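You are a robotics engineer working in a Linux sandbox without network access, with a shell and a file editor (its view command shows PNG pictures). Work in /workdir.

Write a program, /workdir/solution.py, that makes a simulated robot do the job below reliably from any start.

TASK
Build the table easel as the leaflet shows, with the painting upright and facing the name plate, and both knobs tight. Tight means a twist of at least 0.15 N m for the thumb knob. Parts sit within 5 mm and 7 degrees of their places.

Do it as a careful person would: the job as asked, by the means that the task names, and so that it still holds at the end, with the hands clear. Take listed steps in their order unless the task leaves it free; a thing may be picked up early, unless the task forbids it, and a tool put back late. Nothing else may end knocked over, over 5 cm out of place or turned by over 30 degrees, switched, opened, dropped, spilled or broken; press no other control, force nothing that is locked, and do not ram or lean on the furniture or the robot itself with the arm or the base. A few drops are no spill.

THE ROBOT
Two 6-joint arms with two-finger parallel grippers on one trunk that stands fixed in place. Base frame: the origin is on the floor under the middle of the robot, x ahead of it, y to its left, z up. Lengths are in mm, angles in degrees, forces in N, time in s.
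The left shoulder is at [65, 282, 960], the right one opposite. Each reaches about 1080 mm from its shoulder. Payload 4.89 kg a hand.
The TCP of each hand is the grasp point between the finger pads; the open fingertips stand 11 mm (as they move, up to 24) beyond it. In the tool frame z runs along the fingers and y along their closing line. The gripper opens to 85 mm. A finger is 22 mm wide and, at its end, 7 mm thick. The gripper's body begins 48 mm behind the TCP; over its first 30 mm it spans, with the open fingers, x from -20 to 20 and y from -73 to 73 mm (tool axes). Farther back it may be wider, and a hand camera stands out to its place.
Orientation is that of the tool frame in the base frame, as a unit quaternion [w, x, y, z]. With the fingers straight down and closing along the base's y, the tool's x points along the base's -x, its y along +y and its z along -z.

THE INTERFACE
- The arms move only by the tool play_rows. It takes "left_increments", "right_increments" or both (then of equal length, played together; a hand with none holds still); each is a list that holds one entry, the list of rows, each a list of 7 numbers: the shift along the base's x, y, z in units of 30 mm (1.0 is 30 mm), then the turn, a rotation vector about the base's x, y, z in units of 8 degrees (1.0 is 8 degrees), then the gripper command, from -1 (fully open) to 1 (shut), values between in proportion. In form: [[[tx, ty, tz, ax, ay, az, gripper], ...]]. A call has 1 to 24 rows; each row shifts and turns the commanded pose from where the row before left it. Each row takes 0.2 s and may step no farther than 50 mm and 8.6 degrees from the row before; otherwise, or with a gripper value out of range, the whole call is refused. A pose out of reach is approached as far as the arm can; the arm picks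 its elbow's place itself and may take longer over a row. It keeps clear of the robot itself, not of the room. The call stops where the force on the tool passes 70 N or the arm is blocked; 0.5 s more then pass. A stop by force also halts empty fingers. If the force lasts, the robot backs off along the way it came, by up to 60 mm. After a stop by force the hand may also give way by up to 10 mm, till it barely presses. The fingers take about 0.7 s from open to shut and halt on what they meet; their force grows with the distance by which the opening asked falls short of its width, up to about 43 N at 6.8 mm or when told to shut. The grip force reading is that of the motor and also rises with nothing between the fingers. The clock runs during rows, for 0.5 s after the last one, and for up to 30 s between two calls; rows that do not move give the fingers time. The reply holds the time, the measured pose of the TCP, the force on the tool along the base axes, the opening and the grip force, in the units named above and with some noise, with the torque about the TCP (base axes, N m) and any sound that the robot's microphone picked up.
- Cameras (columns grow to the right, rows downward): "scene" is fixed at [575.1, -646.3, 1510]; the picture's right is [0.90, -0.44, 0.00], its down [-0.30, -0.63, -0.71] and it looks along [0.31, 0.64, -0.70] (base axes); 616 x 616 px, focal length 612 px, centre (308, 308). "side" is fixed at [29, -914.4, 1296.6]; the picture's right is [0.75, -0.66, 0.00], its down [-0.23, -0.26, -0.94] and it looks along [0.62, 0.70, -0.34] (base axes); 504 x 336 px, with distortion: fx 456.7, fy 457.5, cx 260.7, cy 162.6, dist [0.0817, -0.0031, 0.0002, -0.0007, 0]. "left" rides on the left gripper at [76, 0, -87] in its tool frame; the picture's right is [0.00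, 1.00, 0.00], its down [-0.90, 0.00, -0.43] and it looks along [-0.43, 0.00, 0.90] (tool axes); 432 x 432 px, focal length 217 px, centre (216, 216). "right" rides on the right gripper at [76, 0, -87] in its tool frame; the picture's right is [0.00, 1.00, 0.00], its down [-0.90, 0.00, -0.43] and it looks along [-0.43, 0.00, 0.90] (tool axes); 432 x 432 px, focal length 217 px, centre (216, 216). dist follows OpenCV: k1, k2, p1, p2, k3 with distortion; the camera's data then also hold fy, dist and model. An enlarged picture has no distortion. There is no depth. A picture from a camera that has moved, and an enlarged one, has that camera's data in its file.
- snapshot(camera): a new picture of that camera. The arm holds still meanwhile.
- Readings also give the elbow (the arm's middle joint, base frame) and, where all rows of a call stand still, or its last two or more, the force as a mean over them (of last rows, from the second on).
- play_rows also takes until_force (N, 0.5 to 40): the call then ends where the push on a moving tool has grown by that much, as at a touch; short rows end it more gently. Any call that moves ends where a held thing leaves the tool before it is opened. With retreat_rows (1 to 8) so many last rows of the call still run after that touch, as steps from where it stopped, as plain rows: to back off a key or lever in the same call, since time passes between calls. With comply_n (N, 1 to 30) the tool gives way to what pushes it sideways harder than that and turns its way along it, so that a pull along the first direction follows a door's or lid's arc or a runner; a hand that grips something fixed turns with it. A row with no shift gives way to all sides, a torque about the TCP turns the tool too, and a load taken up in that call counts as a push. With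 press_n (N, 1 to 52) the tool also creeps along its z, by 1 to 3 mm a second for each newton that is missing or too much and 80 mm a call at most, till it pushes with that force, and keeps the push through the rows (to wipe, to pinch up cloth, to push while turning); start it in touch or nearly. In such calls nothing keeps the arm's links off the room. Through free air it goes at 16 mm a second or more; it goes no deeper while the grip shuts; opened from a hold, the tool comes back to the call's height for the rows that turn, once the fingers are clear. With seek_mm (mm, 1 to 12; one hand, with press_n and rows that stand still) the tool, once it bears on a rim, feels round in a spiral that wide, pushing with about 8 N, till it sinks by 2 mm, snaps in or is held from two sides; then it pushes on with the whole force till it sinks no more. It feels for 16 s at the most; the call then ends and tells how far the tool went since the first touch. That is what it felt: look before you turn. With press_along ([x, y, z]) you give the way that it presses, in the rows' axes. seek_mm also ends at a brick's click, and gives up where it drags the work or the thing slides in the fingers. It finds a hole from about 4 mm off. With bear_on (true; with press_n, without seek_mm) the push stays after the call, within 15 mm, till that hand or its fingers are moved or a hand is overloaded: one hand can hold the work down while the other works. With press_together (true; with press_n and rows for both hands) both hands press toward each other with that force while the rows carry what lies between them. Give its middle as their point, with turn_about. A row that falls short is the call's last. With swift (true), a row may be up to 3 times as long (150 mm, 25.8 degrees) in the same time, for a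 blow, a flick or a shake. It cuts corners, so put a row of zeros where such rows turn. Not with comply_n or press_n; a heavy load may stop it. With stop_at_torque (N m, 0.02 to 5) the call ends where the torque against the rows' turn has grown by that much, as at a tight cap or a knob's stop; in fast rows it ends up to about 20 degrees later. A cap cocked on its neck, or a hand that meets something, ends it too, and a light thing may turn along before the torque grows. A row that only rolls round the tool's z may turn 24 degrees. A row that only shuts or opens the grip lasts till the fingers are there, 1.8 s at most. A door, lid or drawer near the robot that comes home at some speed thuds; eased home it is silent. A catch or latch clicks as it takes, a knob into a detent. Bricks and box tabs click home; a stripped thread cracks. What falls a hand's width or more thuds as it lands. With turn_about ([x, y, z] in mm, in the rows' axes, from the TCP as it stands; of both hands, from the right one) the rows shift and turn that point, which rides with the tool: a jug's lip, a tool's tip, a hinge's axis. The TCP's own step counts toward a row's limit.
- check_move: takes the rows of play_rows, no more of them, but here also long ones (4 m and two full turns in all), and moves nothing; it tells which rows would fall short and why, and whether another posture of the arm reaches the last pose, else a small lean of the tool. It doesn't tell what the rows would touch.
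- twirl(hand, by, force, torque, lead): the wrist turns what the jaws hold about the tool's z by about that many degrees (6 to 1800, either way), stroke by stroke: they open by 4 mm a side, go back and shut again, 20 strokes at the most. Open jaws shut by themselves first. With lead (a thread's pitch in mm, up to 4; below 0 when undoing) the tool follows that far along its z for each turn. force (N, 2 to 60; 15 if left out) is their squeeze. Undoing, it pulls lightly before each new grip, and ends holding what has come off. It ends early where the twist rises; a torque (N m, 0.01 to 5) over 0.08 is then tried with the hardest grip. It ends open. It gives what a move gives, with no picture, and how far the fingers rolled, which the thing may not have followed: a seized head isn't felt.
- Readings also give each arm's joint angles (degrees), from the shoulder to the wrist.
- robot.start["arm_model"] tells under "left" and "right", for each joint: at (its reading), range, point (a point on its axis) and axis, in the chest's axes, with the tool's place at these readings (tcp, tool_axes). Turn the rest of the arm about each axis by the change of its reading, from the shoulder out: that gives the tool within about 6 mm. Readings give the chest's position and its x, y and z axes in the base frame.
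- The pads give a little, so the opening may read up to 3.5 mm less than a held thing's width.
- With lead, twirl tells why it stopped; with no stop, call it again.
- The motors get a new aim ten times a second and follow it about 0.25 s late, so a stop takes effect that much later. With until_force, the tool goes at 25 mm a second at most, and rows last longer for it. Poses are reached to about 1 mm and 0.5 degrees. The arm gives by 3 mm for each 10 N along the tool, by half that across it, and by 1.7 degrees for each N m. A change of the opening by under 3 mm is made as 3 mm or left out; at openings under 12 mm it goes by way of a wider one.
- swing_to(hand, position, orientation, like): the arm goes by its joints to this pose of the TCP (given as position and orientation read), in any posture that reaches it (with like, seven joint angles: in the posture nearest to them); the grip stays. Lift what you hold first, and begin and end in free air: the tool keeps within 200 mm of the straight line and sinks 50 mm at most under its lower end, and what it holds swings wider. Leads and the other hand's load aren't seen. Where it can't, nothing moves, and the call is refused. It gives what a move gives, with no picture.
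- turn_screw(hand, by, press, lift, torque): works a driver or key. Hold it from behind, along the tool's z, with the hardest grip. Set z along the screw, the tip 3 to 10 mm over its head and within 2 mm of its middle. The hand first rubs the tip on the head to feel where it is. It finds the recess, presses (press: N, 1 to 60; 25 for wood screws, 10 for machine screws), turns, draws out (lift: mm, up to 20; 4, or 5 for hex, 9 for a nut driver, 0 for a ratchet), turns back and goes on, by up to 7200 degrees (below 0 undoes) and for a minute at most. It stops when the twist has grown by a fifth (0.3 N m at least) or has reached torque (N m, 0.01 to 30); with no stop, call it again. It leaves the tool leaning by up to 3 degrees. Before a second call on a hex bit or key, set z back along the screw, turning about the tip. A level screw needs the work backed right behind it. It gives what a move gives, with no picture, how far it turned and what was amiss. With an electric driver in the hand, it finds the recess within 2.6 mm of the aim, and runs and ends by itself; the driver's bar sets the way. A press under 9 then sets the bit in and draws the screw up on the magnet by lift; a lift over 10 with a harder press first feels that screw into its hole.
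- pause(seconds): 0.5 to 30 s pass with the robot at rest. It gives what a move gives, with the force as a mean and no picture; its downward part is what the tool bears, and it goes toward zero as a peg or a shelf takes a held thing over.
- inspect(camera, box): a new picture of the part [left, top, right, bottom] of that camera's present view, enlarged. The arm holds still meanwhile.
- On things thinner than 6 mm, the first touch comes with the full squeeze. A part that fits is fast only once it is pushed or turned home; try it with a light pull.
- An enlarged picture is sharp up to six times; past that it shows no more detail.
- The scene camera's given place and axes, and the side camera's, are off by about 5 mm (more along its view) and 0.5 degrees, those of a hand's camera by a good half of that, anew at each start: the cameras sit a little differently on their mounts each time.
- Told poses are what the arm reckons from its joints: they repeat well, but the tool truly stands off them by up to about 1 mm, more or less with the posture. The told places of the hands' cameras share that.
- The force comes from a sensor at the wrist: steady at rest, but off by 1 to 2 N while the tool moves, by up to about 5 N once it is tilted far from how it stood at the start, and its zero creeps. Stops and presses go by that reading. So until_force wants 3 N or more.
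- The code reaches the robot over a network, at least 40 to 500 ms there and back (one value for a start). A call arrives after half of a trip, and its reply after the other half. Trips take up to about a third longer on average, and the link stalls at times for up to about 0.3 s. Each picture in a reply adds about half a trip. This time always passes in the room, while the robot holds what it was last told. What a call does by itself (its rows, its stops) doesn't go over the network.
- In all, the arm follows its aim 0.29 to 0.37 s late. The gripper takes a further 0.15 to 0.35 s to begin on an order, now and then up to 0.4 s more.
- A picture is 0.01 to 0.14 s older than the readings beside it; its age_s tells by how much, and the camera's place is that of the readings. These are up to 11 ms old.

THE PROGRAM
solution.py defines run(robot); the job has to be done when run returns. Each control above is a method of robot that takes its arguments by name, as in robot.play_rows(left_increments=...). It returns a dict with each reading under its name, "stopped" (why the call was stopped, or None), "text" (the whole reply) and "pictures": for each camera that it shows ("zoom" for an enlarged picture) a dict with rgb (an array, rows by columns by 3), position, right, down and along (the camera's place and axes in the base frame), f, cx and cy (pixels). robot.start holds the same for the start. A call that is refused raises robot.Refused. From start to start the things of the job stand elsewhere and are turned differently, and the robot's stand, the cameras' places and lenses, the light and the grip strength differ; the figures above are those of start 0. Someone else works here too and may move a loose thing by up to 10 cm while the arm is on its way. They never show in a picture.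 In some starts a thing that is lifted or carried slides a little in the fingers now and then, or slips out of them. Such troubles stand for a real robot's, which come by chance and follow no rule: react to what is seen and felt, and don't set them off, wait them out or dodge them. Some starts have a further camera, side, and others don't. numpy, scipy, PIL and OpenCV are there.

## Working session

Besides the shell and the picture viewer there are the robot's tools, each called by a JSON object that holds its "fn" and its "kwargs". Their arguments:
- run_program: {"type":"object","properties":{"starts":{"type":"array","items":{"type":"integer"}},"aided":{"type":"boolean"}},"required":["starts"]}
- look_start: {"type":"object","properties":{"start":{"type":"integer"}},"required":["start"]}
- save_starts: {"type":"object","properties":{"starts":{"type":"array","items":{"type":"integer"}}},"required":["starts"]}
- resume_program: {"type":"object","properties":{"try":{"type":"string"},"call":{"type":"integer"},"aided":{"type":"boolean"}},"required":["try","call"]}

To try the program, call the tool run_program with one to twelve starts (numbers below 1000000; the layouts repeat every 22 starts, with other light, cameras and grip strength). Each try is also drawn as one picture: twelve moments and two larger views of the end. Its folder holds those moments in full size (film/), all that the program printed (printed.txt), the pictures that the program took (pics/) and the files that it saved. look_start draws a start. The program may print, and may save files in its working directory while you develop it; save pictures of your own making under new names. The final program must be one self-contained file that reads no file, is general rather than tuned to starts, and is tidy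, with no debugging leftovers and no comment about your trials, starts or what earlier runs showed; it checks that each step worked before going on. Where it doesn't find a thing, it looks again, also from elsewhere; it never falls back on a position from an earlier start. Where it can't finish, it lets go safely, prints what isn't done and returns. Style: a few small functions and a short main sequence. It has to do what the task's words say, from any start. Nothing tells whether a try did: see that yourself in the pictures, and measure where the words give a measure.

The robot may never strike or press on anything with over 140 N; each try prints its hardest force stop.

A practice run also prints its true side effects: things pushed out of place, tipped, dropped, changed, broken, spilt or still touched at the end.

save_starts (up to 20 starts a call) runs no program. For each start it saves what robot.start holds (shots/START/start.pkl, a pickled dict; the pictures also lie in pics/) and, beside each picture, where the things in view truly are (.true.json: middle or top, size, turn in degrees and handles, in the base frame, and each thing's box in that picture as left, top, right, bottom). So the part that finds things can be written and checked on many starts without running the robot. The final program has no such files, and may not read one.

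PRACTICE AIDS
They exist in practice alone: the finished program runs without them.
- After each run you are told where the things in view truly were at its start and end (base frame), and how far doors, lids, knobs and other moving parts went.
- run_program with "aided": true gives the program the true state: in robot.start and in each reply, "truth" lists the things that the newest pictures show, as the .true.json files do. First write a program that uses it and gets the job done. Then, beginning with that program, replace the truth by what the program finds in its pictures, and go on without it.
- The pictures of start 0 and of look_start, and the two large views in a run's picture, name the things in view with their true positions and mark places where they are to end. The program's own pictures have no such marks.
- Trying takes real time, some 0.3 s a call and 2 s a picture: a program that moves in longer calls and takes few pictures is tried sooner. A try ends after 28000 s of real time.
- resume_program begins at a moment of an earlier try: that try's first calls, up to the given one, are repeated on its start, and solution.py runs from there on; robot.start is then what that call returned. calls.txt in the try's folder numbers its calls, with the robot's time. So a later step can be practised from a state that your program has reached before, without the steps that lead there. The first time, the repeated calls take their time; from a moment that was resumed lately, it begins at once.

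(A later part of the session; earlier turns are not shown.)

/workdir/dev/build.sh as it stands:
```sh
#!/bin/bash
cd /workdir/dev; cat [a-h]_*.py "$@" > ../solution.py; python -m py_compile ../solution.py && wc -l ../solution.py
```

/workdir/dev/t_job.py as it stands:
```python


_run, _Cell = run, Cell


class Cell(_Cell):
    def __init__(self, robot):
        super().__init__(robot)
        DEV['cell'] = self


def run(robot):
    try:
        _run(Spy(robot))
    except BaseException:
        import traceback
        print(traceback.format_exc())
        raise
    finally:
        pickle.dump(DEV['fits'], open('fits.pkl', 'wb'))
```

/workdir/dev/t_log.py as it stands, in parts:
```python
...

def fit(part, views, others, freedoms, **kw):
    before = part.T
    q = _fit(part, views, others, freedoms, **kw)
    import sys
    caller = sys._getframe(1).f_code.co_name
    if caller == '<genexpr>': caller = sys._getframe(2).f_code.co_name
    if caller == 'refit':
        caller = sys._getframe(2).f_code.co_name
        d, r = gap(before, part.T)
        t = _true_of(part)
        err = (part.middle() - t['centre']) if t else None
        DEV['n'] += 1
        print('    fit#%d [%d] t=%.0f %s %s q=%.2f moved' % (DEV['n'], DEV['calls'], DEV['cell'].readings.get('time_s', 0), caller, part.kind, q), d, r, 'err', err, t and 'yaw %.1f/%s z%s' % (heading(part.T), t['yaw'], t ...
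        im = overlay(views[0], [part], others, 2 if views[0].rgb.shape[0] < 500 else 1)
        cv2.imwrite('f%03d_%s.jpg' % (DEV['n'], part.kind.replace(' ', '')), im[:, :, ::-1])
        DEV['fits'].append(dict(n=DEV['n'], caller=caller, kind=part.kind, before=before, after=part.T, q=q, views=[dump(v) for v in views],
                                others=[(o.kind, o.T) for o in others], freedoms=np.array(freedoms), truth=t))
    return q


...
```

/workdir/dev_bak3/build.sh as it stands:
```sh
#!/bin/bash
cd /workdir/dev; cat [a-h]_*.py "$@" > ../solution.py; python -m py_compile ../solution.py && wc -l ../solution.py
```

{"fn": "run_program", "kwargs": {"starts": [6,7,17,9,67,69,36,47,40,24,26,38], "aided": true}}

```text
start 6: the program crashed; ended at 24 s after 14 calls; force stops 0; side effects: none; picture: runs/017_start6/film.png
truly, at the start (base frame, mm): easel base middle [864.0, -64.0, 755.0], turned -83.0 degrees; easel post middle [875.0, 229.0, 839.0], turned -98.0 degrees; collar middle [969.0, -42.0, 750.0], turned 66.0 degrees; easel post middle [860.0, 120.0, 839.0], turned -98.0 degrees; collar middle [963.0, 117.0, 750.0], turned -137.0 degrees; easel ledge middle [725.0, 23.0, 749.0], turned 76.0 degrees; panel painting middle [952.0, -377.0, 791.0], turned -86.0 degrees; clamp bar middle [774.0, 275.0, 748.0], turned -102.0 degrees; top rail middle [736.0, -295.0, 746.0], turned 43.0 degrees; sun crest middle [867.0, 175.0, 787.0], turned -98.0 degrees; stamped name plate middle [883.0, -383.0, 765.0], turned -86.0 degrees; thumb knob middle [682.0, -534.0, 750.0], turned -170.0 degrees; thumb knob middle [891.0, -242.0, 750.0], turned -90.0 degrees; panel block middle [918.0, -380.0, 749.0], turned -86.0 degrees; post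 block middle [867.0, 175.0, 753.0], turned -98.0 degrees
truly, at the end (base frame, mm): easel base middle [864.0, -64.0, 755.0], turned -83.0 degrees; easel post middle [875.0, 229.0, 839.0], turned -98.0 degrees; collar middle [969.0, -42.0, 750.0], turned 66.0 degrees; easel post middle [860.0, 120.0, 839.0], turned -98.0 degrees; collar middle [963.0, 117.0, 750.0], turned -137.0 degrees; easel ledge middle [725.0, 23.0, 749.0], turned 76.0 degrees; panel painting middle [952.0, -377.0, 791.0], turned -86.0 degrees; clamp bar middle [774.0, 275.0, 748.0], turned -102.0 degrees; top rail middle [736.0, -295.0, 746.0], turned 43.0 degrees; sun crest middle [867.0, 175.0, 787.0], turned -98.0 degrees; stamped name plate middle [883.0, -383.0, 765.0], turned -86.0 degrees; thumb knob middle [682.0, -534.0, 750.0], turned -170.0 degrees; thumb knob middle [891.0, -242.0, 750.0], turned -90.0 degrees; post block middle [867.0, 175.0, 753.0], turned -98.0 degrees
Traceback (most recent call last):
  File "solution.py", line 1525, in run
    _run(Spy(robot))
    ~~~~^^^^^^^^^^^^
  File "solution.py", line 1312, in run
    take_stock(cell)
    ~~~~~~~~~~^^^^^^
  File "solution.py", line 1503, in take_stock
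    _take_stock(cell)
    ~~~~~~~~~~~^^^^^^
  File "solution.py", line 966, in take_stock
    if not identify(cell, overhead):
           ~~~~~~~~^^^^^^^^^^^^^^^^
  File "solution.py", line 937, in identify
    group = best_group(overhead, name, riders, list(found.values()), cell.parts.get(name))
  File "solution.py", line 920, in best_group
    quality = fit(part, views, others + list(group.values()), lying(part, 5, 4 if SIZE[kind][0] > 50 else 15, 1, 1), 1)
TypeError: fit() takes 4 positional arguments but 5 were given

start 7: the program crashed; ended at 24 s after 14 calls; force stops 0; side effects: none; picture: runs/017_start7/film.png
truly, at the start (base frame, mm): easel base middle [907.0, 80.0, 755.0], turned -97.0 degrees; easel post middle [982.0, 406.0, 839.0], turned -117.0 degrees; collar middle [697.0, 11.0, 750.0], turned -169.0 degrees; easel post middle [931.0, 308.0, 839.0], turned -117.0 degrees; collar middle [704.0, 220.0, 750.0], turned 97.0 degrees; easel ledge middle [766.0, 158.0, 749.0], turned -91.0 degrees; panel painting middle [966.0, -211.0, 791.0], turned -116.0 degrees; clamp bar middle [700.0, 404.0, 748.0], turned 89.0 degrees; top rail middle [685.0, -197.0, 746.0], turned 126.0 degrees; sun crest middle [957.0, 357.0, 787.0], turned -117.0 degrees; stamped name plate middle [903.0, -180.0, 765.0], turned -116.0 degrees; thumb knob middle [813.0, -251.0, 750.0], turned -73.0 degrees; thumb knob middle [676.0, -415.0, 750.0], turned 129.0 degrees; panel block middle [934.0, -195.0, 749.0], turned -116.0 degrees
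truly, at the end (base frame, mm): easel base middle [907.0, 80.0, 755.0], turned -97.0 degrees; easel post middle [982.0, 406.0, 839.0], turned -117.0 degrees; collar middle [697.0, 11.0, 750.0], turned -169.0 degrees; easel post middle [931.0, 308.0, 839.0], turned -117.0 degrees; collar middle [704.0, 220.0, 750.0], turned 97.0 degrees; easel ledge middle [766.0, 158.0, 749.0], turned -91.0 degrees; panel painting middle [966.0, -211.0, 791.0], turned -116.0 degrees; clamp bar middle [700.0, 404.0, 748.0], turned 89.0 degrees; top rail middle [685.0, -197.0, 746.0], turned 126.0 degrees; sun crest middle [957.0, 357.0, 787.0], turned -117.0 degrees; stamped name plate middle [903.0, -180.0, 765.0], turned -116.0 degrees; thumb knob middle [813.0, -251.0, 750.0], turned -73.0 degrees; thumb knob middle [676.0, -415.0, 750.0], turned 129.0 degrees; panel block middle [934.0, -195.0, 749.0], turned -116.0 degrees
Traceback (most recent call last):
  File "solution.py", line 1525, in run
    _run(Spy(robot))
    ~~~~^^^^^^^^^^^^
  File "solution.py", line 1312, in run
    take_stock(cell)
    ~~~~~~~~~~^^^^^^
  File "solution.py", line 1503, in take_stock
    _take_stock(cell)
    ~~~~~~~~~~~^^^^^^
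  File "solution.py", line 966, in take_stock
    if not identify(cell, overhead):
           ~~~~~~~~^^^^^^^^^^^^^^^^
  File "solution.py", line 937, in identify
    group = best_group(overhead, name, riders, list(found.values()), cell.parts.get(name))
  File "solution.py", line 920, in best_group
    quality = fit(part, views, others + list(group.values()), lying(part, 5, 4 if SIZE[kind][0] > 50 else 15, 1, 1), 1)
TypeError: fit() takes 4 positional arguments but 5 were given

start 17: the program crashed; ended at 27 s after 14 calls; force stops 0; side effects: none; picture: runs/017_start17/film.png
truly, at the start (base frame, mm): easel base middle [930.0, 90.0, 755.0], turned 174.0 degrees; easel post middle [904.0, 361.0, 839.0], turned -89.0 degrees; collar middle [875.0, -12.0, 750.0], turned 117.0 degrees; easel post middle [906.0, 252.0, 839.0], turned -89.0 degrees; collar middle [652.0, 183.0, 750.0], turned -92.0 degrees; easel ledge middle [688.0, -4.0, 749.0], turned -93.0 degrees; panel painting middle [871.0, -195.0, 791.0], turned -126.0 degrees; clamp bar middle [720.0, 321.0, 748.0], turned -132.0 degrees; top rail middle [687.0, -305.0, 746.0], turned 81.0 degrees; sun crest middle [905.0, 307.0, 787.0], turned -89.0 degrees; stamped name plate middle [814.0, -154.0, 765.0], turned -126.0 degrees; thumb knob middle [803.0, -35.0, 750.0], turned -143.0 degrees; thumb knob middle [802.0, -387.0, 750.0], turned 57.0 degrees; panel block middle [843.0, -174.0, 749.0], turned -126.0 degrees
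truly, at the end (base frame, mm): easel base middle [930.0, 90.0, 755.0], turned 174.0 degrees; easel post middle [904.0, 361.0, 839.0], turned -89.0 degrees; collar middle [875.0, -12.0, 750.0], turned 117.0 degrees; easel post middle [906.0, 252.0, 839.0], turned -89.0 degrees; collar middle [652.0, 183.0, 750.0], turned -92.0 degrees; easel ledge middle [688.0, -4.0, 749.0], turned -93.0 degrees; panel painting middle [871.0, -195.0, 791.0], turned -126.0 degrees; clamp bar middle [720.0, 321.0, 748.0], turned -132.0 degrees; top rail middle [687.0, -305.0, 746.0], turned 81.0 degrees; sun crest middle [905.0, 307.0, 787.0], turned -89.0 degrees; stamped name plate middle [814.0, -154.0, 765.0], turned -126.0 degrees; thumb knob middle [803.0, -35.0, 750.0], turned -143.0 degrees; thumb knob middle [802.0, -387.0, 750.0], turned 57.0 degrees; panel block middle [843.0, -174.0, 749.0], turned -126.0 degrees
Traceback (most recent call last):
  File "solution.py", line 1525, in run
    _run(Spy(robot))
    ~~~~^^^^^^^^^^^^
  File "solution.py", line 1312, in run
    take_stock(cell)
    ~~~~~~~~~~^^^^^^
  File "solution.py", line 1503, in take_stock
    _take_stock(cell)
    ~~~~~~~~~~~^^^^^^
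  File "solution.py", line 966, in take_stock
    if not identify(cell, overhead):
           ~~~~~~~~^^^^^^^^^^^^^^^^
  File "solution.py", line 937, in identify
    group = best_group(overhead, name, riders, list(found.values()), cell.parts.get(name))
  File "solution.py", line 920, in best_group
    quality = fit(part, views, others + list(group.values()), lying(part, 5, 4 if SIZE[kind][0] > 50 else 15, 1, 1), 1)
TypeError: fit() takes 4 positional arguments but 5 were given

start 9: the program crashed; ended at 20 s after 14 calls; force stops 0; side effects: none; picture: runs/017_start9/film.png
truly, at the start (base frame, mm): easel base middle [793.0, -10.0, 755.0], turned 96.0 degrees; easel post middle [880.0, 315.0, 839.0], turned -107.0 degrees; collar middle [940.0, 36.0, 750.0], turned -105.0 degrees; easel post middle [848.0, 210.0, 839.0], turned -107.0 degrees; collar middle [908.0, 116.0, 750.0], turned -84.0 degrees; easel ledge middle [678.0, 24.0, 749.0], turned 92.0 degrees; panel painting middle [877.0, -259.0, 791.0], turned -86.0 degrees; clamp bar middle [731.0, 327.0, 748.0], turned -61.0 degrees; top rail middle [634.0, -288.0, 746.0], turned 85.0 degrees; sun crest middle [864.0, 263.0, 787.0], turned -107.0 degrees; stamped name plate middle [807.0, -264.0, 765.0], turned -86.0 degrees; thumb knob middle [994.0, -7.0, 750.0], turned 174.0 degrees; thumb knob middle [689.0, -126.0, 750.0], turned -102.0 degrees; post block middle [864.0, 263.0, 753.0], turned -107.0 degrees; panel block middle [842.0, -261.0, 749.0], turned -86.0 degrees
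truly, at the end (base frame, mm): easel base middle [793.0, -10.0, 755.0], turned 96.0 degrees; easel post middle [880.0, 315.0, 839.0], turned -107.0 degrees; collar middle [940.0, 36.0, 750.0], turned -105.0 degrees; easel post middle [848.0, 210.0, 839.0], turned -107.0 degrees; collar middle [908.0, 116.0, 750.0], turned -84.0 degrees; easel ledge middle [678.0, 24.0, 749.0], turned 92.0 degrees; panel painting middle [877.0, -259.0, 791.0], turned -86.0 degrees; clamp bar middle [731.0, 327.0, 748.0], turned -61.0 degrees; top rail middle [634.0, -288.0, 746.0], turned 85.0 degrees; sun crest middle [864.0, 263.0, 787.0], turned -107.0 degrees; stamped name plate middle [807.0, -264.0, 765.0], turned -86.0 degrees; thumb knob middle [994.0, -7.0, 750.0], turned 174.0 degrees; thumb knob middle [689.0, -126.0, 750.0], turned -102.0 degrees; panel block middle [842.0, -261.0, 749.0], turned -86.0 degrees
Traceback (most recent call last):
  File "solution.py", line 1525, in run
    _run(Spy(robot))
    ~~~~^^^^^^^^^^^^
  File "solution.py", line 1312, in run
    take_stock(cell)
    ~~~~~~~~~~^^^^^^
  File "solution.py", line 1503, in take_stock
    _take_stock(cell)
    ~~~~~~~~~~~^^^^^^
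  File "solution.py", line 966, in take_stock
    if not identify(cell, overhead):
           ~~~~~~~~^^^^^^^^^^^^^^^^
  File "solution.py", line 937, in identify
    group = best_group(overhead, name, riders, list(found.values()), cell.parts.get(name))
  File "solution.py", line 920, in best_group
    quality = fit(part, views, others + list(group.values()), lying(part, 5, 4 if SIZE[kind][0] > 50 else 15, 1, 1), 1)
TypeError: fit() takes 4 positional arguments but 5 were given

start 67: the program crashed; ended at 22 s after 14 calls; force stops 0; side effects: none; picture: runs/017_start67/film.png
truly, at the start (base frame, mm): easel base middle [864.0, 183.0, 755.0], turned 180.0 degrees; easel post middle [876.0, 416.0, 839.0], turned -85.0 degrees; collar middle [956.0, 352.0, 750.0], turned 113.0 degrees; easel post middle [886.0, 307.0, 839.0], turned -85.0 degrees; collar middle [721.0, 305.0, 750.0], turned 60.0 degrees; easel ledge middle [696.0, 137.0, 749.0], turned -88.0 degrees; panel painting middle [894.0, -77.0, 791.0], turned -79.0 degrees; clamp bar middle [686.0, 487.0, 748.0], turned 80.0 degrees; top rail middle [632.0, 127.0, 746.0], turned 92.0 degrees; sun crest middle [881.0, 361.0, 787.0], turned -85.0 degrees; stamped name plate middle [826.0, -90.0, 765.0], turned -79.0 degrees; thumb knob middle [700.0, -38.0, 750.0], turned -98.0 degrees; thumb knob middle [884.0, -252.0, 750.0], turned -74.0 degrees; panel block middle [860.0, -83.0, 749.0], turned -79.0 degrees
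truly, at the end (base frame, mm): easel base middle [864.0, 183.0, 755.0], turned 180.0 degrees; easel post middle [876.0, 416.0, 839.0], turned -85.0 degrees; collar middle [956.0, 352.0, 750.0], turned 113.0 degrees; easel post middle [886.0, 307.0, 839.0], turned -85.0 degrees; collar middle [721.0, 305.0, 750.0], turned 60.0 degrees; easel ledge middle [696.0, 137.0, 749.0], turned -88.0 degrees; panel painting middle [894.0, -77.0, 791.0], turned -79.0 degrees; clamp bar middle [686.0, 487.0, 748.0], turned 80.0 degrees; top rail middle [632.0, 127.0, 746.0], turned 92.0 degrees; sun crest middle [881.0, 361.0, 787.0], turned -85.0 degrees; stamped name plate middle [826.0, -90.0, 765.0], turned -79.0 degrees; thumb knob middle [700.0, -38.0, 750.0], turned -98.0 degrees; thumb knob middle [884.0, -252.0, 750.0], turned -74.0 degrees; panel block middle [860.0, -83.0, 749.0], turned -79.0 degrees; leaflet middle [1076.0, -131.0, 873.0], turned -88.0 degrees
Traceback (most recent call last):
  File "solution.py", line 1525, in run
    _run(Spy(robot))
    ~~~~^^^^^^^^^^^^
  File "solution.py", line 1312, in run
    take_stock(cell)
    ~~~~~~~~~~^^^^^^
  File "solution.py", line 1503, in take_stock
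    _take_stock(cell)
    ~~~~~~~~~~~^^^^^^
  File "solution.py", line 966, in take_stock
    if not identify(cell, overhead):
           ~~~~~~~~^^^^^^^^^^^^^^^^
  File "solution.py", line 937, in identify
    group = best_group(overhead, name, riders, list(found.values()), cell.parts.get(name))
  File "solution.py", line 920, in best_group
    quality = fit(part, views, others + list(group.values()), lying(part, 5, 4 if SIZE[kind][0] > 50 else 15, 1, 1), 1)
TypeError: fit() takes 4 positional arguments but 5 were given

start 69: the program crashed; ended at 21 s after 14 calls; force stops 0; side effects: none; picture: runs/017_start69/film.png
truly, at the start (base frame, mm): easel base middle [811.0, 48.0, 755.0], turned -77.0 degrees; easel post middle [911.0, 403.0, 839.0], turned -96.0 degrees; collar middle [713.0, 397.0, 750.0], turned -68.0 degrees; easel post middle [899.0, 293.0, 839.0], turned -96.0 degrees; collar middle [701.0, 260.0, 750.0], turned -85.0 degrees; easel ledge middle [1006.0, -2.0, 749.0], turned 100.0 degrees; panel painting middle [895.0, -189.0, 791.0], turned -90.0 degrees; clamp bar middle [825.0, 488.0, 748.0], turned 8.0 degrees; top rail middle [732.0, -206.0, 746.0], turned 110.0 degrees; sun crest middle [905.0, 348.0, 787.0], turned -96.0 degrees; stamped name plate middle [825.0, -189.0, 765.0], turned -90.0 degrees; thumb knob middle [969.0, -284.0, 750.0], turned 154.0 degrees; thumb knob middle [683.0, -399.0, 750.0], turned 11.0 degrees; post block middle [905.0, 348.0, 753.0], turned -96.0 degrees; panel block middle [860.0, -189.0, 749.0], turned -90.0 degrees
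truly, at the end (base frame, mm): easel base middle [811.0, 48.0, 755.0], turned -77.0 degrees; easel post middle [911.0, 403.0, 839.0], turned -96.0 degrees; collar middle [713.0, 397.0, 750.0], turned -68.0 degrees; easel post middle [899.0, 293.0, 839.0], turned -96.0 degrees; collar middle [701.0, 260.0, 750.0], turned -85.0 degrees; easel ledge middle [1006.0, -2.0, 749.0], turned 100.0 degrees; panel painting middle [895.0, -189.0, 791.0], turned -90.0 degrees; clamp bar middle [825.0, 488.0, 748.0], turned 8.0 degrees; top rail middle [732.0, -206.0, 746.0], turned 110.0 degrees; sun crest middle [905.0, 348.0, 787.0], turned -96.0 degrees; stamped name plate middle [825.0, -189.0, 765.0], turned -90.0 degrees; thumb knob middle [969.0, -284.0, 750.0], turned 154.0 degrees; thumb knob middle [683.0, -399.0, 750.0], turned 11.0 degrees; panel block middle [860.0, -189.0, 749.0], turned -90.0 degrees
Traceback (most recent call last):
  File "solution.py", line 1525, in run
    _run(Spy(robot))
    ~~~~^^^^^^^^^^^^
  File "solution.py", line 1312, in run
    take_stock(cell)
    ~~~~~~~~~~^^^^^^
  File "solution.py", line 1503, in take_stock
    _take_stock(cell)
    ~~~~~~~~~~~^^^^^^
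  File "solution.py", line 966, in take_stock
    if not identify(cell, overhead):
           ~~~~~~~~^^^^^^^^^^^^^^^^
  File "solution.py", line 937, in identify
    group = best_group(overhead, name, riders, list(found.values()), cell.parts.get(name))
  File "solution.py", line 920, in best_group
    quality = fit(part, views, others + list(group.values()), lying(part, 5, 4 if SIZE[kind][0] > 50 else 15, 1, 1), 1)
TypeError: fit() takes 4 positional arguments but 5 were given

start 36: the program crashed; ended at 29 s after 14 calls; force stops 0; side effects: none; picture: runs/017_start36/film.png
truly, at the start (base frame, mm): easel base middle [803.0, 2.0, 755.0], turned -91.0 degrees; easel post middle [903.0, 307.0, 839.0], turned -98.0 degrees; collar middle [655.0, -142.0, 750.0], turned -136.0 degrees; easel post middle [888.0, 198.0, 839.0], turned -98.0 degrees; collar middle [687.0, 32.0, 750.0], turned 180.0 degrees; easel ledge middle [976.0, -22.0, 749.0], turned 97.0 degrees; panel painting middle [863.0, -301.0, 791.0], turned -76.0 degrees; clamp bar middle [744.0, 366.0, 748.0], turned 97.0 degrees; top rail middle [701.0, -383.0, 746.0], turned -77.0 degrees; sun crest middle [896.0, 253.0, 787.0], turned -98.0 degrees; stamped name plate middle [795.0, -318.0, 765.0], turned -76.0 degrees; thumb knob middle [903.0, -474.0, 750.0], turned 130.0 degrees; thumb knob middle [967.0, -357.0, 750.0], turned -14.0 degrees
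truly, at the end (base frame, mm): easel base middle [803.0, 2.0, 755.0], turned -91.0 degrees; easel post middle [903.0, 307.0, 839.0], turned -98.0 degrees; collar middle [655.0, -142.0, 750.0], turned -136.0 degrees; easel post middle [888.0, 198.0, 839.0], turned -98.0 degrees; collar middle [687.0, 32.0, 750.0], turned 180.0 degrees; easel ledge middle [976.0, -22.0, 749.0], turned 97.0 degrees; panel painting middle [863.0, -301.0, 791.0], turned -76.0 degrees; clamp bar middle [744.0, 366.0, 748.0], turned 97.0 degrees; top rail middle [701.0, -383.0, 746.0], turned -77.0 degrees; sun crest middle [896.0, 253.0, 787.0], turned -98.0 degrees; stamped name plate middle [795.0, -318.0, 765.0], turned -76.0 degrees; thumb knob middle [903.0, -474.0, 750.0], turned 130.0 degrees; thumb knob middle [967.0, -357.0, 750.0], turned -14.0 degrees; panel block middle [829.0, -309.0, 749.0], turned -76.0 degrees
Traceback (most recent call last):
  File "solution.py", line 1525, in run
    _run(Spy(robot))
    ~~~~^^^^^^^^^^^^
  File "solution.py", line 1312, in run
    take_stock(cell)
    ~~~~~~~~~~^^^^^^
  File "solution.py", line 1503, in take_stock
    _take_stock(cell)
    ~~~~~~~~~~~^^^^^^
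  File "solution.py", line 966, in take_stock
    if not identify(cell, overhead):
           ~~~~~~~~^^^^^^^^^^^^^^^^
  File "solution.py", line 937, in identify
    group = best_group(overhead, name, riders, list(found.values()), cell.parts.get(name))
  File "solution.py", line 920, in best_group
    quality = fit(part, views, others + list(group.values()), lying(part, 5, 4 if SIZE[kind][0] > 50 else 15, 1, 1), 1)
TypeError: fit() takes 4 positional arguments but 5 were given

start 47: the program crashed; ended at 25 s after 14 calls; force stops 0; side effects: none; picture: runs/017_start47/film.png
truly, at the start (base frame, mm): easel base middle [811.0, 48.0, 755.0], turned -77.0 degrees; easel post middle [911.0, 403.0, 839.0], turned -96.0 degrees; collar middle [713.0, 397.0, 750.0], turned -68.0 degrees; easel post middle [899.0, 294.0, 839.0], turned -96.0 degrees; collar middle [700.0, 260.0, 750.0], turned -85.0 degrees; easel ledge middle [1006.0, -1.0, 749.0], turned 100.0 degrees; panel painting middle [895.0, -189.0, 791.0], turned -90.0 degrees; clamp bar middle [825.0, 488.0, 748.0], turned 8.0 degrees; top rail middle [732.0, -206.0, 746.0], turned 110.0 degrees; sun crest middle [905.0, 348.0, 787.0], turned -96.0 degrees; stamped name plate middle [825.0, -189.0, 765.0], turned -90.0 degrees; thumb knob middle [969.0, -283.0, 750.0], turned 154.0 degrees; thumb knob middle [683.0, -399.0, 750.0], turned 11.0 degrees; panel block middle [860.0, -189.0, 749.0], turned -90.0 degrees; post block middle [905.0, 348.0, 753.0], turned -96.0 degrees
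truly, at the end (base frame, mm): easel base middle [811.0, 48.0, 755.0], turned -77.0 degrees; easel post middle [911.0, 403.0, 839.0], turned -96.0 degrees; collar middle [713.0, 397.0, 750.0], turned -68.0 degrees; easel post middle [899.0, 294.0, 839.0], turned -96.0 degrees; collar middle [700.0, 260.0, 750.0], turned -85.0 degrees; easel ledge middle [1006.0, -1.0, 749.0], turned 100.0 degrees; panel painting middle [895.0, -189.0, 791.0], turned -90.0 degrees; clamp bar middle [825.0, 488.0, 748.0], turned 8.0 degrees; top rail middle [732.0, -206.0, 746.0], turned 110.0 degrees; sun crest middle [905.0, 348.0, 787.0], turned -96.0 degrees; stamped name plate middle [825.0, -189.0, 765.0], turned -90.0 degrees; thumb knob middle [969.0, -283.0, 750.0], turned 154.0 degrees; thumb knob middle [683.0, -399.0, 750.0], turned 11.0 degrees; panel block middle [860.0, -189.0, 749.0], turned -90.0 degrees
Traceback (most recent call last):
  File "solution.py", line 1525, in run
    _run(Spy(robot))
    ~~~~^^^^^^^^^^^^
  File "solution.py", line 1312, in run
    take_stock(cell)
    ~~~~~~~~~~^^^^^^
  File "solution.py", line 1503, in take_stock
    _take_stock(cell)
    ~~~~~~~~~~~^^^^^^
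  File "solution.py", line 966, in take_stock
    if not identify(cell, overhead):
           ~~~~~~~~^^^^^^^^^^^^^^^^
  File "solution.py", line 937, in identify
    group = best_group(overhead, name, riders, list(found.values()), cell.parts.get(name))
  File "solution.py", line 920, in best_group
    quality = fit(part, views, others + list(group.values()), lying(part, 5, 4 if SIZE[kind][0] > 50 else 15, 1, 1), 1)
TypeError: fit() takes 4 positional arguments but 5 were given

start 40: the program crashed; ended at 23 s after 14 calls; force stops 0; side effects: none; picture: runs/017_start40/film.png
truly, at the start (base frame, mm): easel base middle [808.0, 30.0, 755.0], turned -3.0 degrees; easel post middle [801.0, 268.0, 839.0], turned -95.0 degrees; collar middle [721.0, 350.0, 750.0], turned 96.0 degrees; easel post middle [792.0, 158.0, 839.0], turned -95.0 degrees; collar middle [904.0, 131.0, 750.0], turned -24.0 degrees; easel ledge middle [625.0, -27.0, 749.0], turned -90.0 degrees; panel painting middle [907.0, -234.0, 791.0], turned -68.0 degrees; clamp bar middle [1058.0, 183.0, 748.0], turned 81.0 degrees; top rail middle [626.0, -311.0, 746.0], turned -98.0 degrees; sun crest middle [797.0, 213.0, 787.0], turned -95.0 degrees; stamped name plate middle [842.0, -260.0, 765.0], turned -68.0 degrees; thumb knob middle [740.0, -177.0, 750.0], turned -53.0 degrees; thumb knob middle [733.0, -354.0, 750.0], turned 74.0 degrees; panel block middle [875.0, -247.0, 749.0], turned -68.0 degrees; post block middle [797.0, 213.0, 753.0], turned -95.0 degrees
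truly, at the end (base frame, mm): easel base middle [808.0, 30.0, 755.0], turned -3.0 degrees; easel post middle [801.0, 268.0, 839.0], turned -95.0 degrees; collar middle [721.0, 350.0, 750.0], turned 96.0 degrees; easel post middle [792.0, 158.0, 839.0], turned -95.0 degrees; collar middle [904.0, 131.0, 750.0], turned -24.0 degrees; easel ledge middle [625.0, -27.0, 749.0], turned -90.0 degrees; panel painting middle [907.0, -234.0, 791.0], turned -68.0 degrees; clamp bar middle [1058.0, 183.0, 748.0], turned 81.0 degrees; top rail middle [626.0, -311.0, 746.0], turned -98.0 degrees; sun crest middle [797.0, 213.0, 787.0], turned -95.0 degrees; stamped name plate middle [842.0, -260.0, 765.0], turned -68.0 degrees; thumb knob middle [740.0, -177.0, 750.0], turned -53.0 degrees; thumb knob middle [733.0, -354.0, 750.0], turned 74.0 degrees; panel block middle [875.0, -247.0, 749.0], turned -68.0 degrees; post block middle [797.0, 213.0, 753.0], turned -95.0 degrees
Traceback (most recent call last):
  File "solution.py", line 1525, in run
    _run(Spy(robot))
    ~~~~^^^^^^^^^^^^
  File "solution.py", line 1312, in run
    take_stock(cell)
    ~~~~~~~~~~^^^^^^
  File "solution.py", line 1503, in take_stock
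    _take_stock(cell)
    ~~~~~~~~~~~^^^^^^
  File "solution.py", line 966, in take_stock
    if not identify(cell, overhead):
           ~~~~~~~~^^^^^^^^^^^^^^^^
  File "solution.py", line 937, in identify
    group = best_group(overhead, name, riders, list(found.values()), cell.parts.get(name))
  File "solution.py", line 920, in best_group
    quality = fit(part, views, others + list(group.values()), lying(part, 5, 4 if SIZE[kind][0] > 50 else 15, 1, 1), 1)
TypeError: fit() takes 4 positional arguments but 5 were given

start 24: the program crashed; ended at 24 s after 14 calls; force stops 0; side effects: none; picture: runs/017_start24/film.png
truly, at the start (base frame, mm): easel base middle [846.0, 145.0, 755.0], turned -52.0 degrees; easel post middle [980.0, 458.0, 839.0], turned -104.0 degrees; collar middle [701.0, 347.0, 750.0], turned -126.0 degrees; easel post middle [954.0, 351.0, 839.0], turned -104.0 degrees; collar middle [619.0, 175.0, 750.0], turned 65.0 degrees; easel ledge middle [686.0, 170.0, 749.0], turned -95.0 degrees; panel painting middle [858.0, -151.0, 791.0], turned -116.0 degrees; clamp bar middle [810.0, 492.0, 748.0], turned 86.0 degrees; top rail middle [667.0, -135.0, 746.0], turned 107.0 degrees; sun crest middle [967.0, 404.0, 787.0], turned -104.0 degrees; stamped name plate middle [794.0, -120.0, 765.0], turned -116.0 degrees; thumb knob middle [988.0, -85.0, 750.0], turned -134.0 degrees; thumb knob middle [821.0, -312.0, 750.0], turned 45.0 degrees; panel block middle [826.0, -136.0, 749.0], turned -116.0 degrees; post block middle [967.0, 404.0, 753.0], turned -104.0 degrees
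truly, at the end (base frame, mm): easel base middle [846.0, 145.0, 755.0], turned -52.0 degrees; easel post middle [980.0, 458.0, 839.0], turned -104.0 degrees; collar middle [701.0, 347.0, 750.0], turned -126.0 degrees; easel post middle [954.0, 351.0, 839.0], turned -104.0 degrees; collar middle [619.0, 175.0, 750.0], turned 65.0 degrees; easel ledge middle [686.0, 170.0, 749.0], turned -95.0 degrees; panel painting middle [858.0, -151.0, 791.0], turned -116.0 degrees; clamp bar middle [810.0, 492.0, 748.0], turned 86.0 degrees; top rail middle [667.0, -135.0, 746.0], turned 107.0 degrees; sun crest middle [967.0, 404.0, 787.0], turned -104.0 degrees; stamped name plate middle [794.0, -120.0, 765.0], turned -116.0 degrees; thumb knob middle [988.0, -85.0, 750.0], turned -134.0 degrees; thumb knob middle [821.0, -312.0, 750.0], turned 45.0 degrees; panel block middle [826.0, -136.0, 749.0], turned -116.0 degrees
Traceback (most recent call last):
  File "solution.py", line 1525, in run
    _run(Spy(robot))
    ~~~~^^^^^^^^^^^^
  File "solution.py", line 1312, in run
    take_stock(cell)
    ~~~~~~~~~~^^^^^^
  File "solution.py", line 1503, in take_stock
    _take_stock(cell)
    ~~~~~~~~~~~^^^^^^
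  File "solution.py", line 966, in take_stock
    if not identify(cell, overhead):
           ~~~~~~~~^^^^^^^^^^^^^^^^
  File "solution.py", line 937, in identify
    group = best_group(overhead, name, riders, list(found.values()), cell.parts.get(name))
  File "solution.py", line 920, in best_group
    quality = fit(part, views, others + list(group.values()), lying(part, 5, 4 if SIZE[kind][0] > 50 else 15, 1, 1), 1)
TypeError: fit() takes 4 positional arguments but 5 were given

start 26: the program crashed; ended at 26 s after 14 calls; force stops 0; side effects: none; picture: runs/017_start26/film.png
truly, at the start (base frame, mm): easel base middle [916.0, 110.0, 755.0], turned 101.0 degrees; easel post middle [833.0, 411.0, 839.0], turned -75.0 degrees; collar middle [947.0, 480.0, 750.0], turned 148.0 degrees; easel post middle [861.0, 305.0, 839.0], turned -75.0 degrees; collar middle [953.0, 353.0, 750.0], turned -22.0 degrees; easel ledge middle [751.0, 100.0, 749.0], turned -107.0 degrees; panel painting middle [866.0, -118.0, 791.0], turned -62.0 degrees; clamp bar middle [692.0, 345.0, 748.0], turned 114.0 degrees; top rail middle [680.0, -212.0, 746.0], turned 98.0 degrees; sun crest middle [847.0, 358.0, 787.0], turned -75.0 degrees; stamped name plate middle [804.0, -151.0, 765.0], turned -62.0 degrees; thumb knob middle [988.0, -136.0, 750.0], turned -94.0 degrees; thumb knob middle [833.0, -302.0, 750.0], turned 171.0 degrees; post block middle [847.0, 358.0, 753.0], turned -75.0 degrees
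truly, at the end (base frame, mm): easel base middle [916.0, 110.0, 755.0], turned 101.0 degrees; easel post middle [833.0, 411.0, 839.0], turned -75.0 degrees; collar middle [947.0, 480.0, 750.0], turned 148.0 degrees; easel post middle [861.0, 305.0, 839.0], turned -75.0 degrees; collar middle [953.0, 353.0, 750.0], turned -22.0 degrees; easel ledge middle [751.0, 100.0, 749.0], turned -107.0 degrees; panel painting middle [866.0, -118.0, 791.0], turned -62.0 degrees; clamp bar middle [692.0, 345.0, 748.0], turned 114.0 degrees; top rail middle [680.0, -212.0, 746.0], turned 98.0 degrees; sun crest middle [847.0, 358.0, 787.0], turned -75.0 degrees; stamped name plate middle [804.0, -151.0, 765.0], turned -62.0 degrees; thumb knob middle [988.0, -136.0, 750.0], turned -94.0 degrees; thumb knob middle [833.0, -302.0, 750.0], turned 171.0 degrees; panel block middle [835.0, -135.0, 749.0], turned -62.0 degrees
Traceback (most recent call last):
  File "solution.py", line 1525, in run
    _run(Spy(robot))
    ~~~~^^^^^^^^^^^^
  File "solution.py", line 1312, in run
    take_stock(cell)
    ~~~~~~~~~~^^^^^^
  File "solution.py", line 1503, in take_stock
    _take_stock(cell)
    ~~~~~~~~~~~^^^^^^
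  File "solution.py", line 966, in take_stock
    if not identify(cell, overhead):
           ~~~~~~~~^^^^^^^^^^^^^^^^
  File "solution.py", line 937, in identify
    group = best_group(overhead, name, riders, list(found.values()), cell.parts.get(name))
  File "solution.py", line 920, in best_group
    quality = fit(part, views, others + list(group.values()), lying(part, 5, 4 if SIZE[kind][0] > 50 else 15, 1, 1), 1)
TypeError: fit() takes 4 positional arguments but 5 were given

start 38: the program crashed; ended at 24 s after 14 calls; force stops 0; side effects: none; picture: runs/017_start38/film.png
truly, at the start (base frame, mm): easel base middle [801.0, -108.0, 755.0], turned -95.0 degrees; easel post middle [844.0, 287.0, 839.0], turned -87.0 degrees; collar middle [902.0, 112.0, 750.0], turned 107.0 degrees; easel post middle [849.0, 177.0, 839.0], turned -87.0 degrees; collar middle [928.0, 203.0, 750.0], turned -9.0 degrees; easel ledge middle [948.0, -118.0, 749.0], turned 94.0 degrees; panel painting middle [844.0, -332.0, 791.0], turned -76.0 degrees; clamp bar middle [681.0, 190.0, 748.0], turned -146.0 degrees; top rail middle [670.0, -142.0, 746.0], turned -105.0 degrees; sun crest middle [847.0, 232.0, 787.0], turned -87.0 degrees; stamped name plate middle [776.0, -349.0, 765.0], turned -76.0 degrees; thumb knob middle [869.0, -549.0, 750.0], turned -107.0 degrees; thumb knob middle [926.0, -297.0, 750.0], turned -119.0 degrees; post block middle [847.0, 232.0, 753.0], turned -87.0 degrees; panel block middle [810.0, -340.0, 749.0], turned -76.0 degrees
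truly, at the end (base frame, mm): easel base middle [801.0, -108.0, 755.0], turned -95.0 degrees; easel post middle [844.0, 287.0, 839.0], turned -87.0 degrees; collar middle [902.0, 112.0, 750.0], turned 107.0 degrees; easel post middle [849.0, 177.0, 839.0], turned -87.0 degrees; collar middle [928.0, 203.0, 750.0], turned -9.0 degrees; easel ledge middle [948.0, -118.0, 749.0], turned 94.0 degrees; panel painting middle [844.0, -332.0, 791.0], turned -76.0 degrees; clamp bar middle [681.0, 190.0, 748.0], turned -146.0 degrees; top rail middle [670.0, -142.0, 746.0], turned -105.0 degrees; sun crest middle [847.0, 232.0, 787.0], turned -87.0 degrees; stamped name plate middle [776.0, -349.0, 765.0], turned -76.0 degrees; thumb knob middle [869.0, -549.0, 750.0], turned -107.0 degrees; thumb knob middle [926.0, -297.0, 750.0], turned -119.0 degrees; panel block middle [810.0, -340.0, 749.0], turned -76.0 degrees
Traceback (most recent call last):
  File "solution.py", line 1525, in run
    _run(Spy(robot))
    ~~~~^^^^^^^^^^^^
  File "solution.py", line 1312, in run
    take_stock(cell)
    ~~~~~~~~~~^^^^^^
  File "solution.py", line 1503, in take_stock
    _take_stock(cell)
    ~~~~~~~~~~~^^^^^^
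  File "solution.py", line 966, in take_stock
    if not identify(cell, overhead):
           ~~~~~~~~^^^^^^^^^^^^^^^^
  File "solution.py", line 937, in identify
    group = best_group(overhead, name, riders, list(found.values()), cell.parts.get(name))
  File "solution.py", line 920, in best_group
    quality = fit(part, views, others + list(group.values()), lying(part, 5, 4 if SIZE[kind][0] > 50 else 15, 1, 1), 1)
TypeError: fit() takes 4 positional arguments but 5 were given
```

```bash
cd /workdir/dev; sed -i 's/^def fit(part, views, others, freedoms, \*\*kw):/def fit(part, views, others, freedoms, *a, **kw):/; s/q = _fit(part, views, others, freedoms, \*\*kw)/q = _fit(part, views, others, freedoms, *a, **kw)/' t_log.py; ./build.sh t_truth.py t_log.py t_job.py; python -m pyflakes ../solution.py 2>&1 | head; rm -rf ../runs/017_*
```

```text
1531 ../solution.py
python3.13: No module named pyflakes
```

{"fn": "run_program", "kwargs": {"starts": [7], "aided": true}}

```text
start 7: the program ran to its end; ended at 1178 s after 447 calls; force stops 0; side effects: none; picture: runs/018_start7/film.png
truly, at the start (base frame, mm): easel base middle [907.0, 80.0, 755.0], turned -97.0 degrees; easel post middle [982.0, 406.0, 839.0], turned -117.0 degrees; collar middle [697.0, 11.0, 750.0], turned -169.0 degrees; easel post middle [931.0, 308.0, 839.0], turned -117.0 degrees; collar middle [704.0, 220.0, 750.0], turned 97.0 degrees; easel ledge middle [766.0, 158.0, 749.0], turned -91.0 degrees; panel painting middle [966.0, -211.0, 791.0], turned -116.0 degrees; clamp bar middle [700.0, 404.0, 748.0], turned 89.0 degrees; top rail middle [685.0, -197.0, 746.0], turned 126.0 degrees; sun crest middle [957.0, 357.0, 787.0], turned -117.0 degrees; stamped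 name plate middle [903.0, -180.0, 765.0], turned -116.0 degrees; thumb knob middle [813.0, -251.0, 750.0], turned -73.0 degrees; thumb knob middle [676.0, -415.0, 750.0], turned 129.0 degrees; panel block middle [934.0, -195.0, 749.0], turned -116.0 degrees
truly, at the end (base frame, mm): easel base middle [783.0, 41.0, 755.0], turned -67.0 degrees; easel post middle [756.0, 125.0, 839.0], turned -70.0 degrees; collar middle [824.0, -37.0, 780.0], turned -157.0 degrees; easel post middle [823.0, -37.0, 839.0], turned -69.0 degrees; collar middle [755.0, 125.0, 780.0], turned 113.0 degrees; easel ledge middle [790.0, 44.0, 799.0], turned -67.0 degrees; panel painting middle [789.0, 44.0, 841.0], turned -67.0 degrees; clamp bar middle [789.0, 44.0, 885.0], turned -67.0 degrees; top rail middle [789.0, 45.0, 918.0], turned 113.0 degrees; sun crest middle [766.0, 187.0, 763.0], turned -165.0 degrees; stamped name plate middle [903.0, -180.0, 765.0], turned -116.0 degrees; thumb knob middle [756.0, 125.0, 934.0], turned -141.0 degrees; thumb knob middle [823.0, -37.0, 934.0], turned 38.0 degrees
Trying again: the fingers missed the ledge.
Trying again: the crest slipped out of the fingers.
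Trying again: the crest is not where it was.
Trying again: the crest is not where it was.
Trying again: the crest is not where it was.
Trying again: the crest is not where it was.
Not done: crest, plate (the same step went wrong five times).
```

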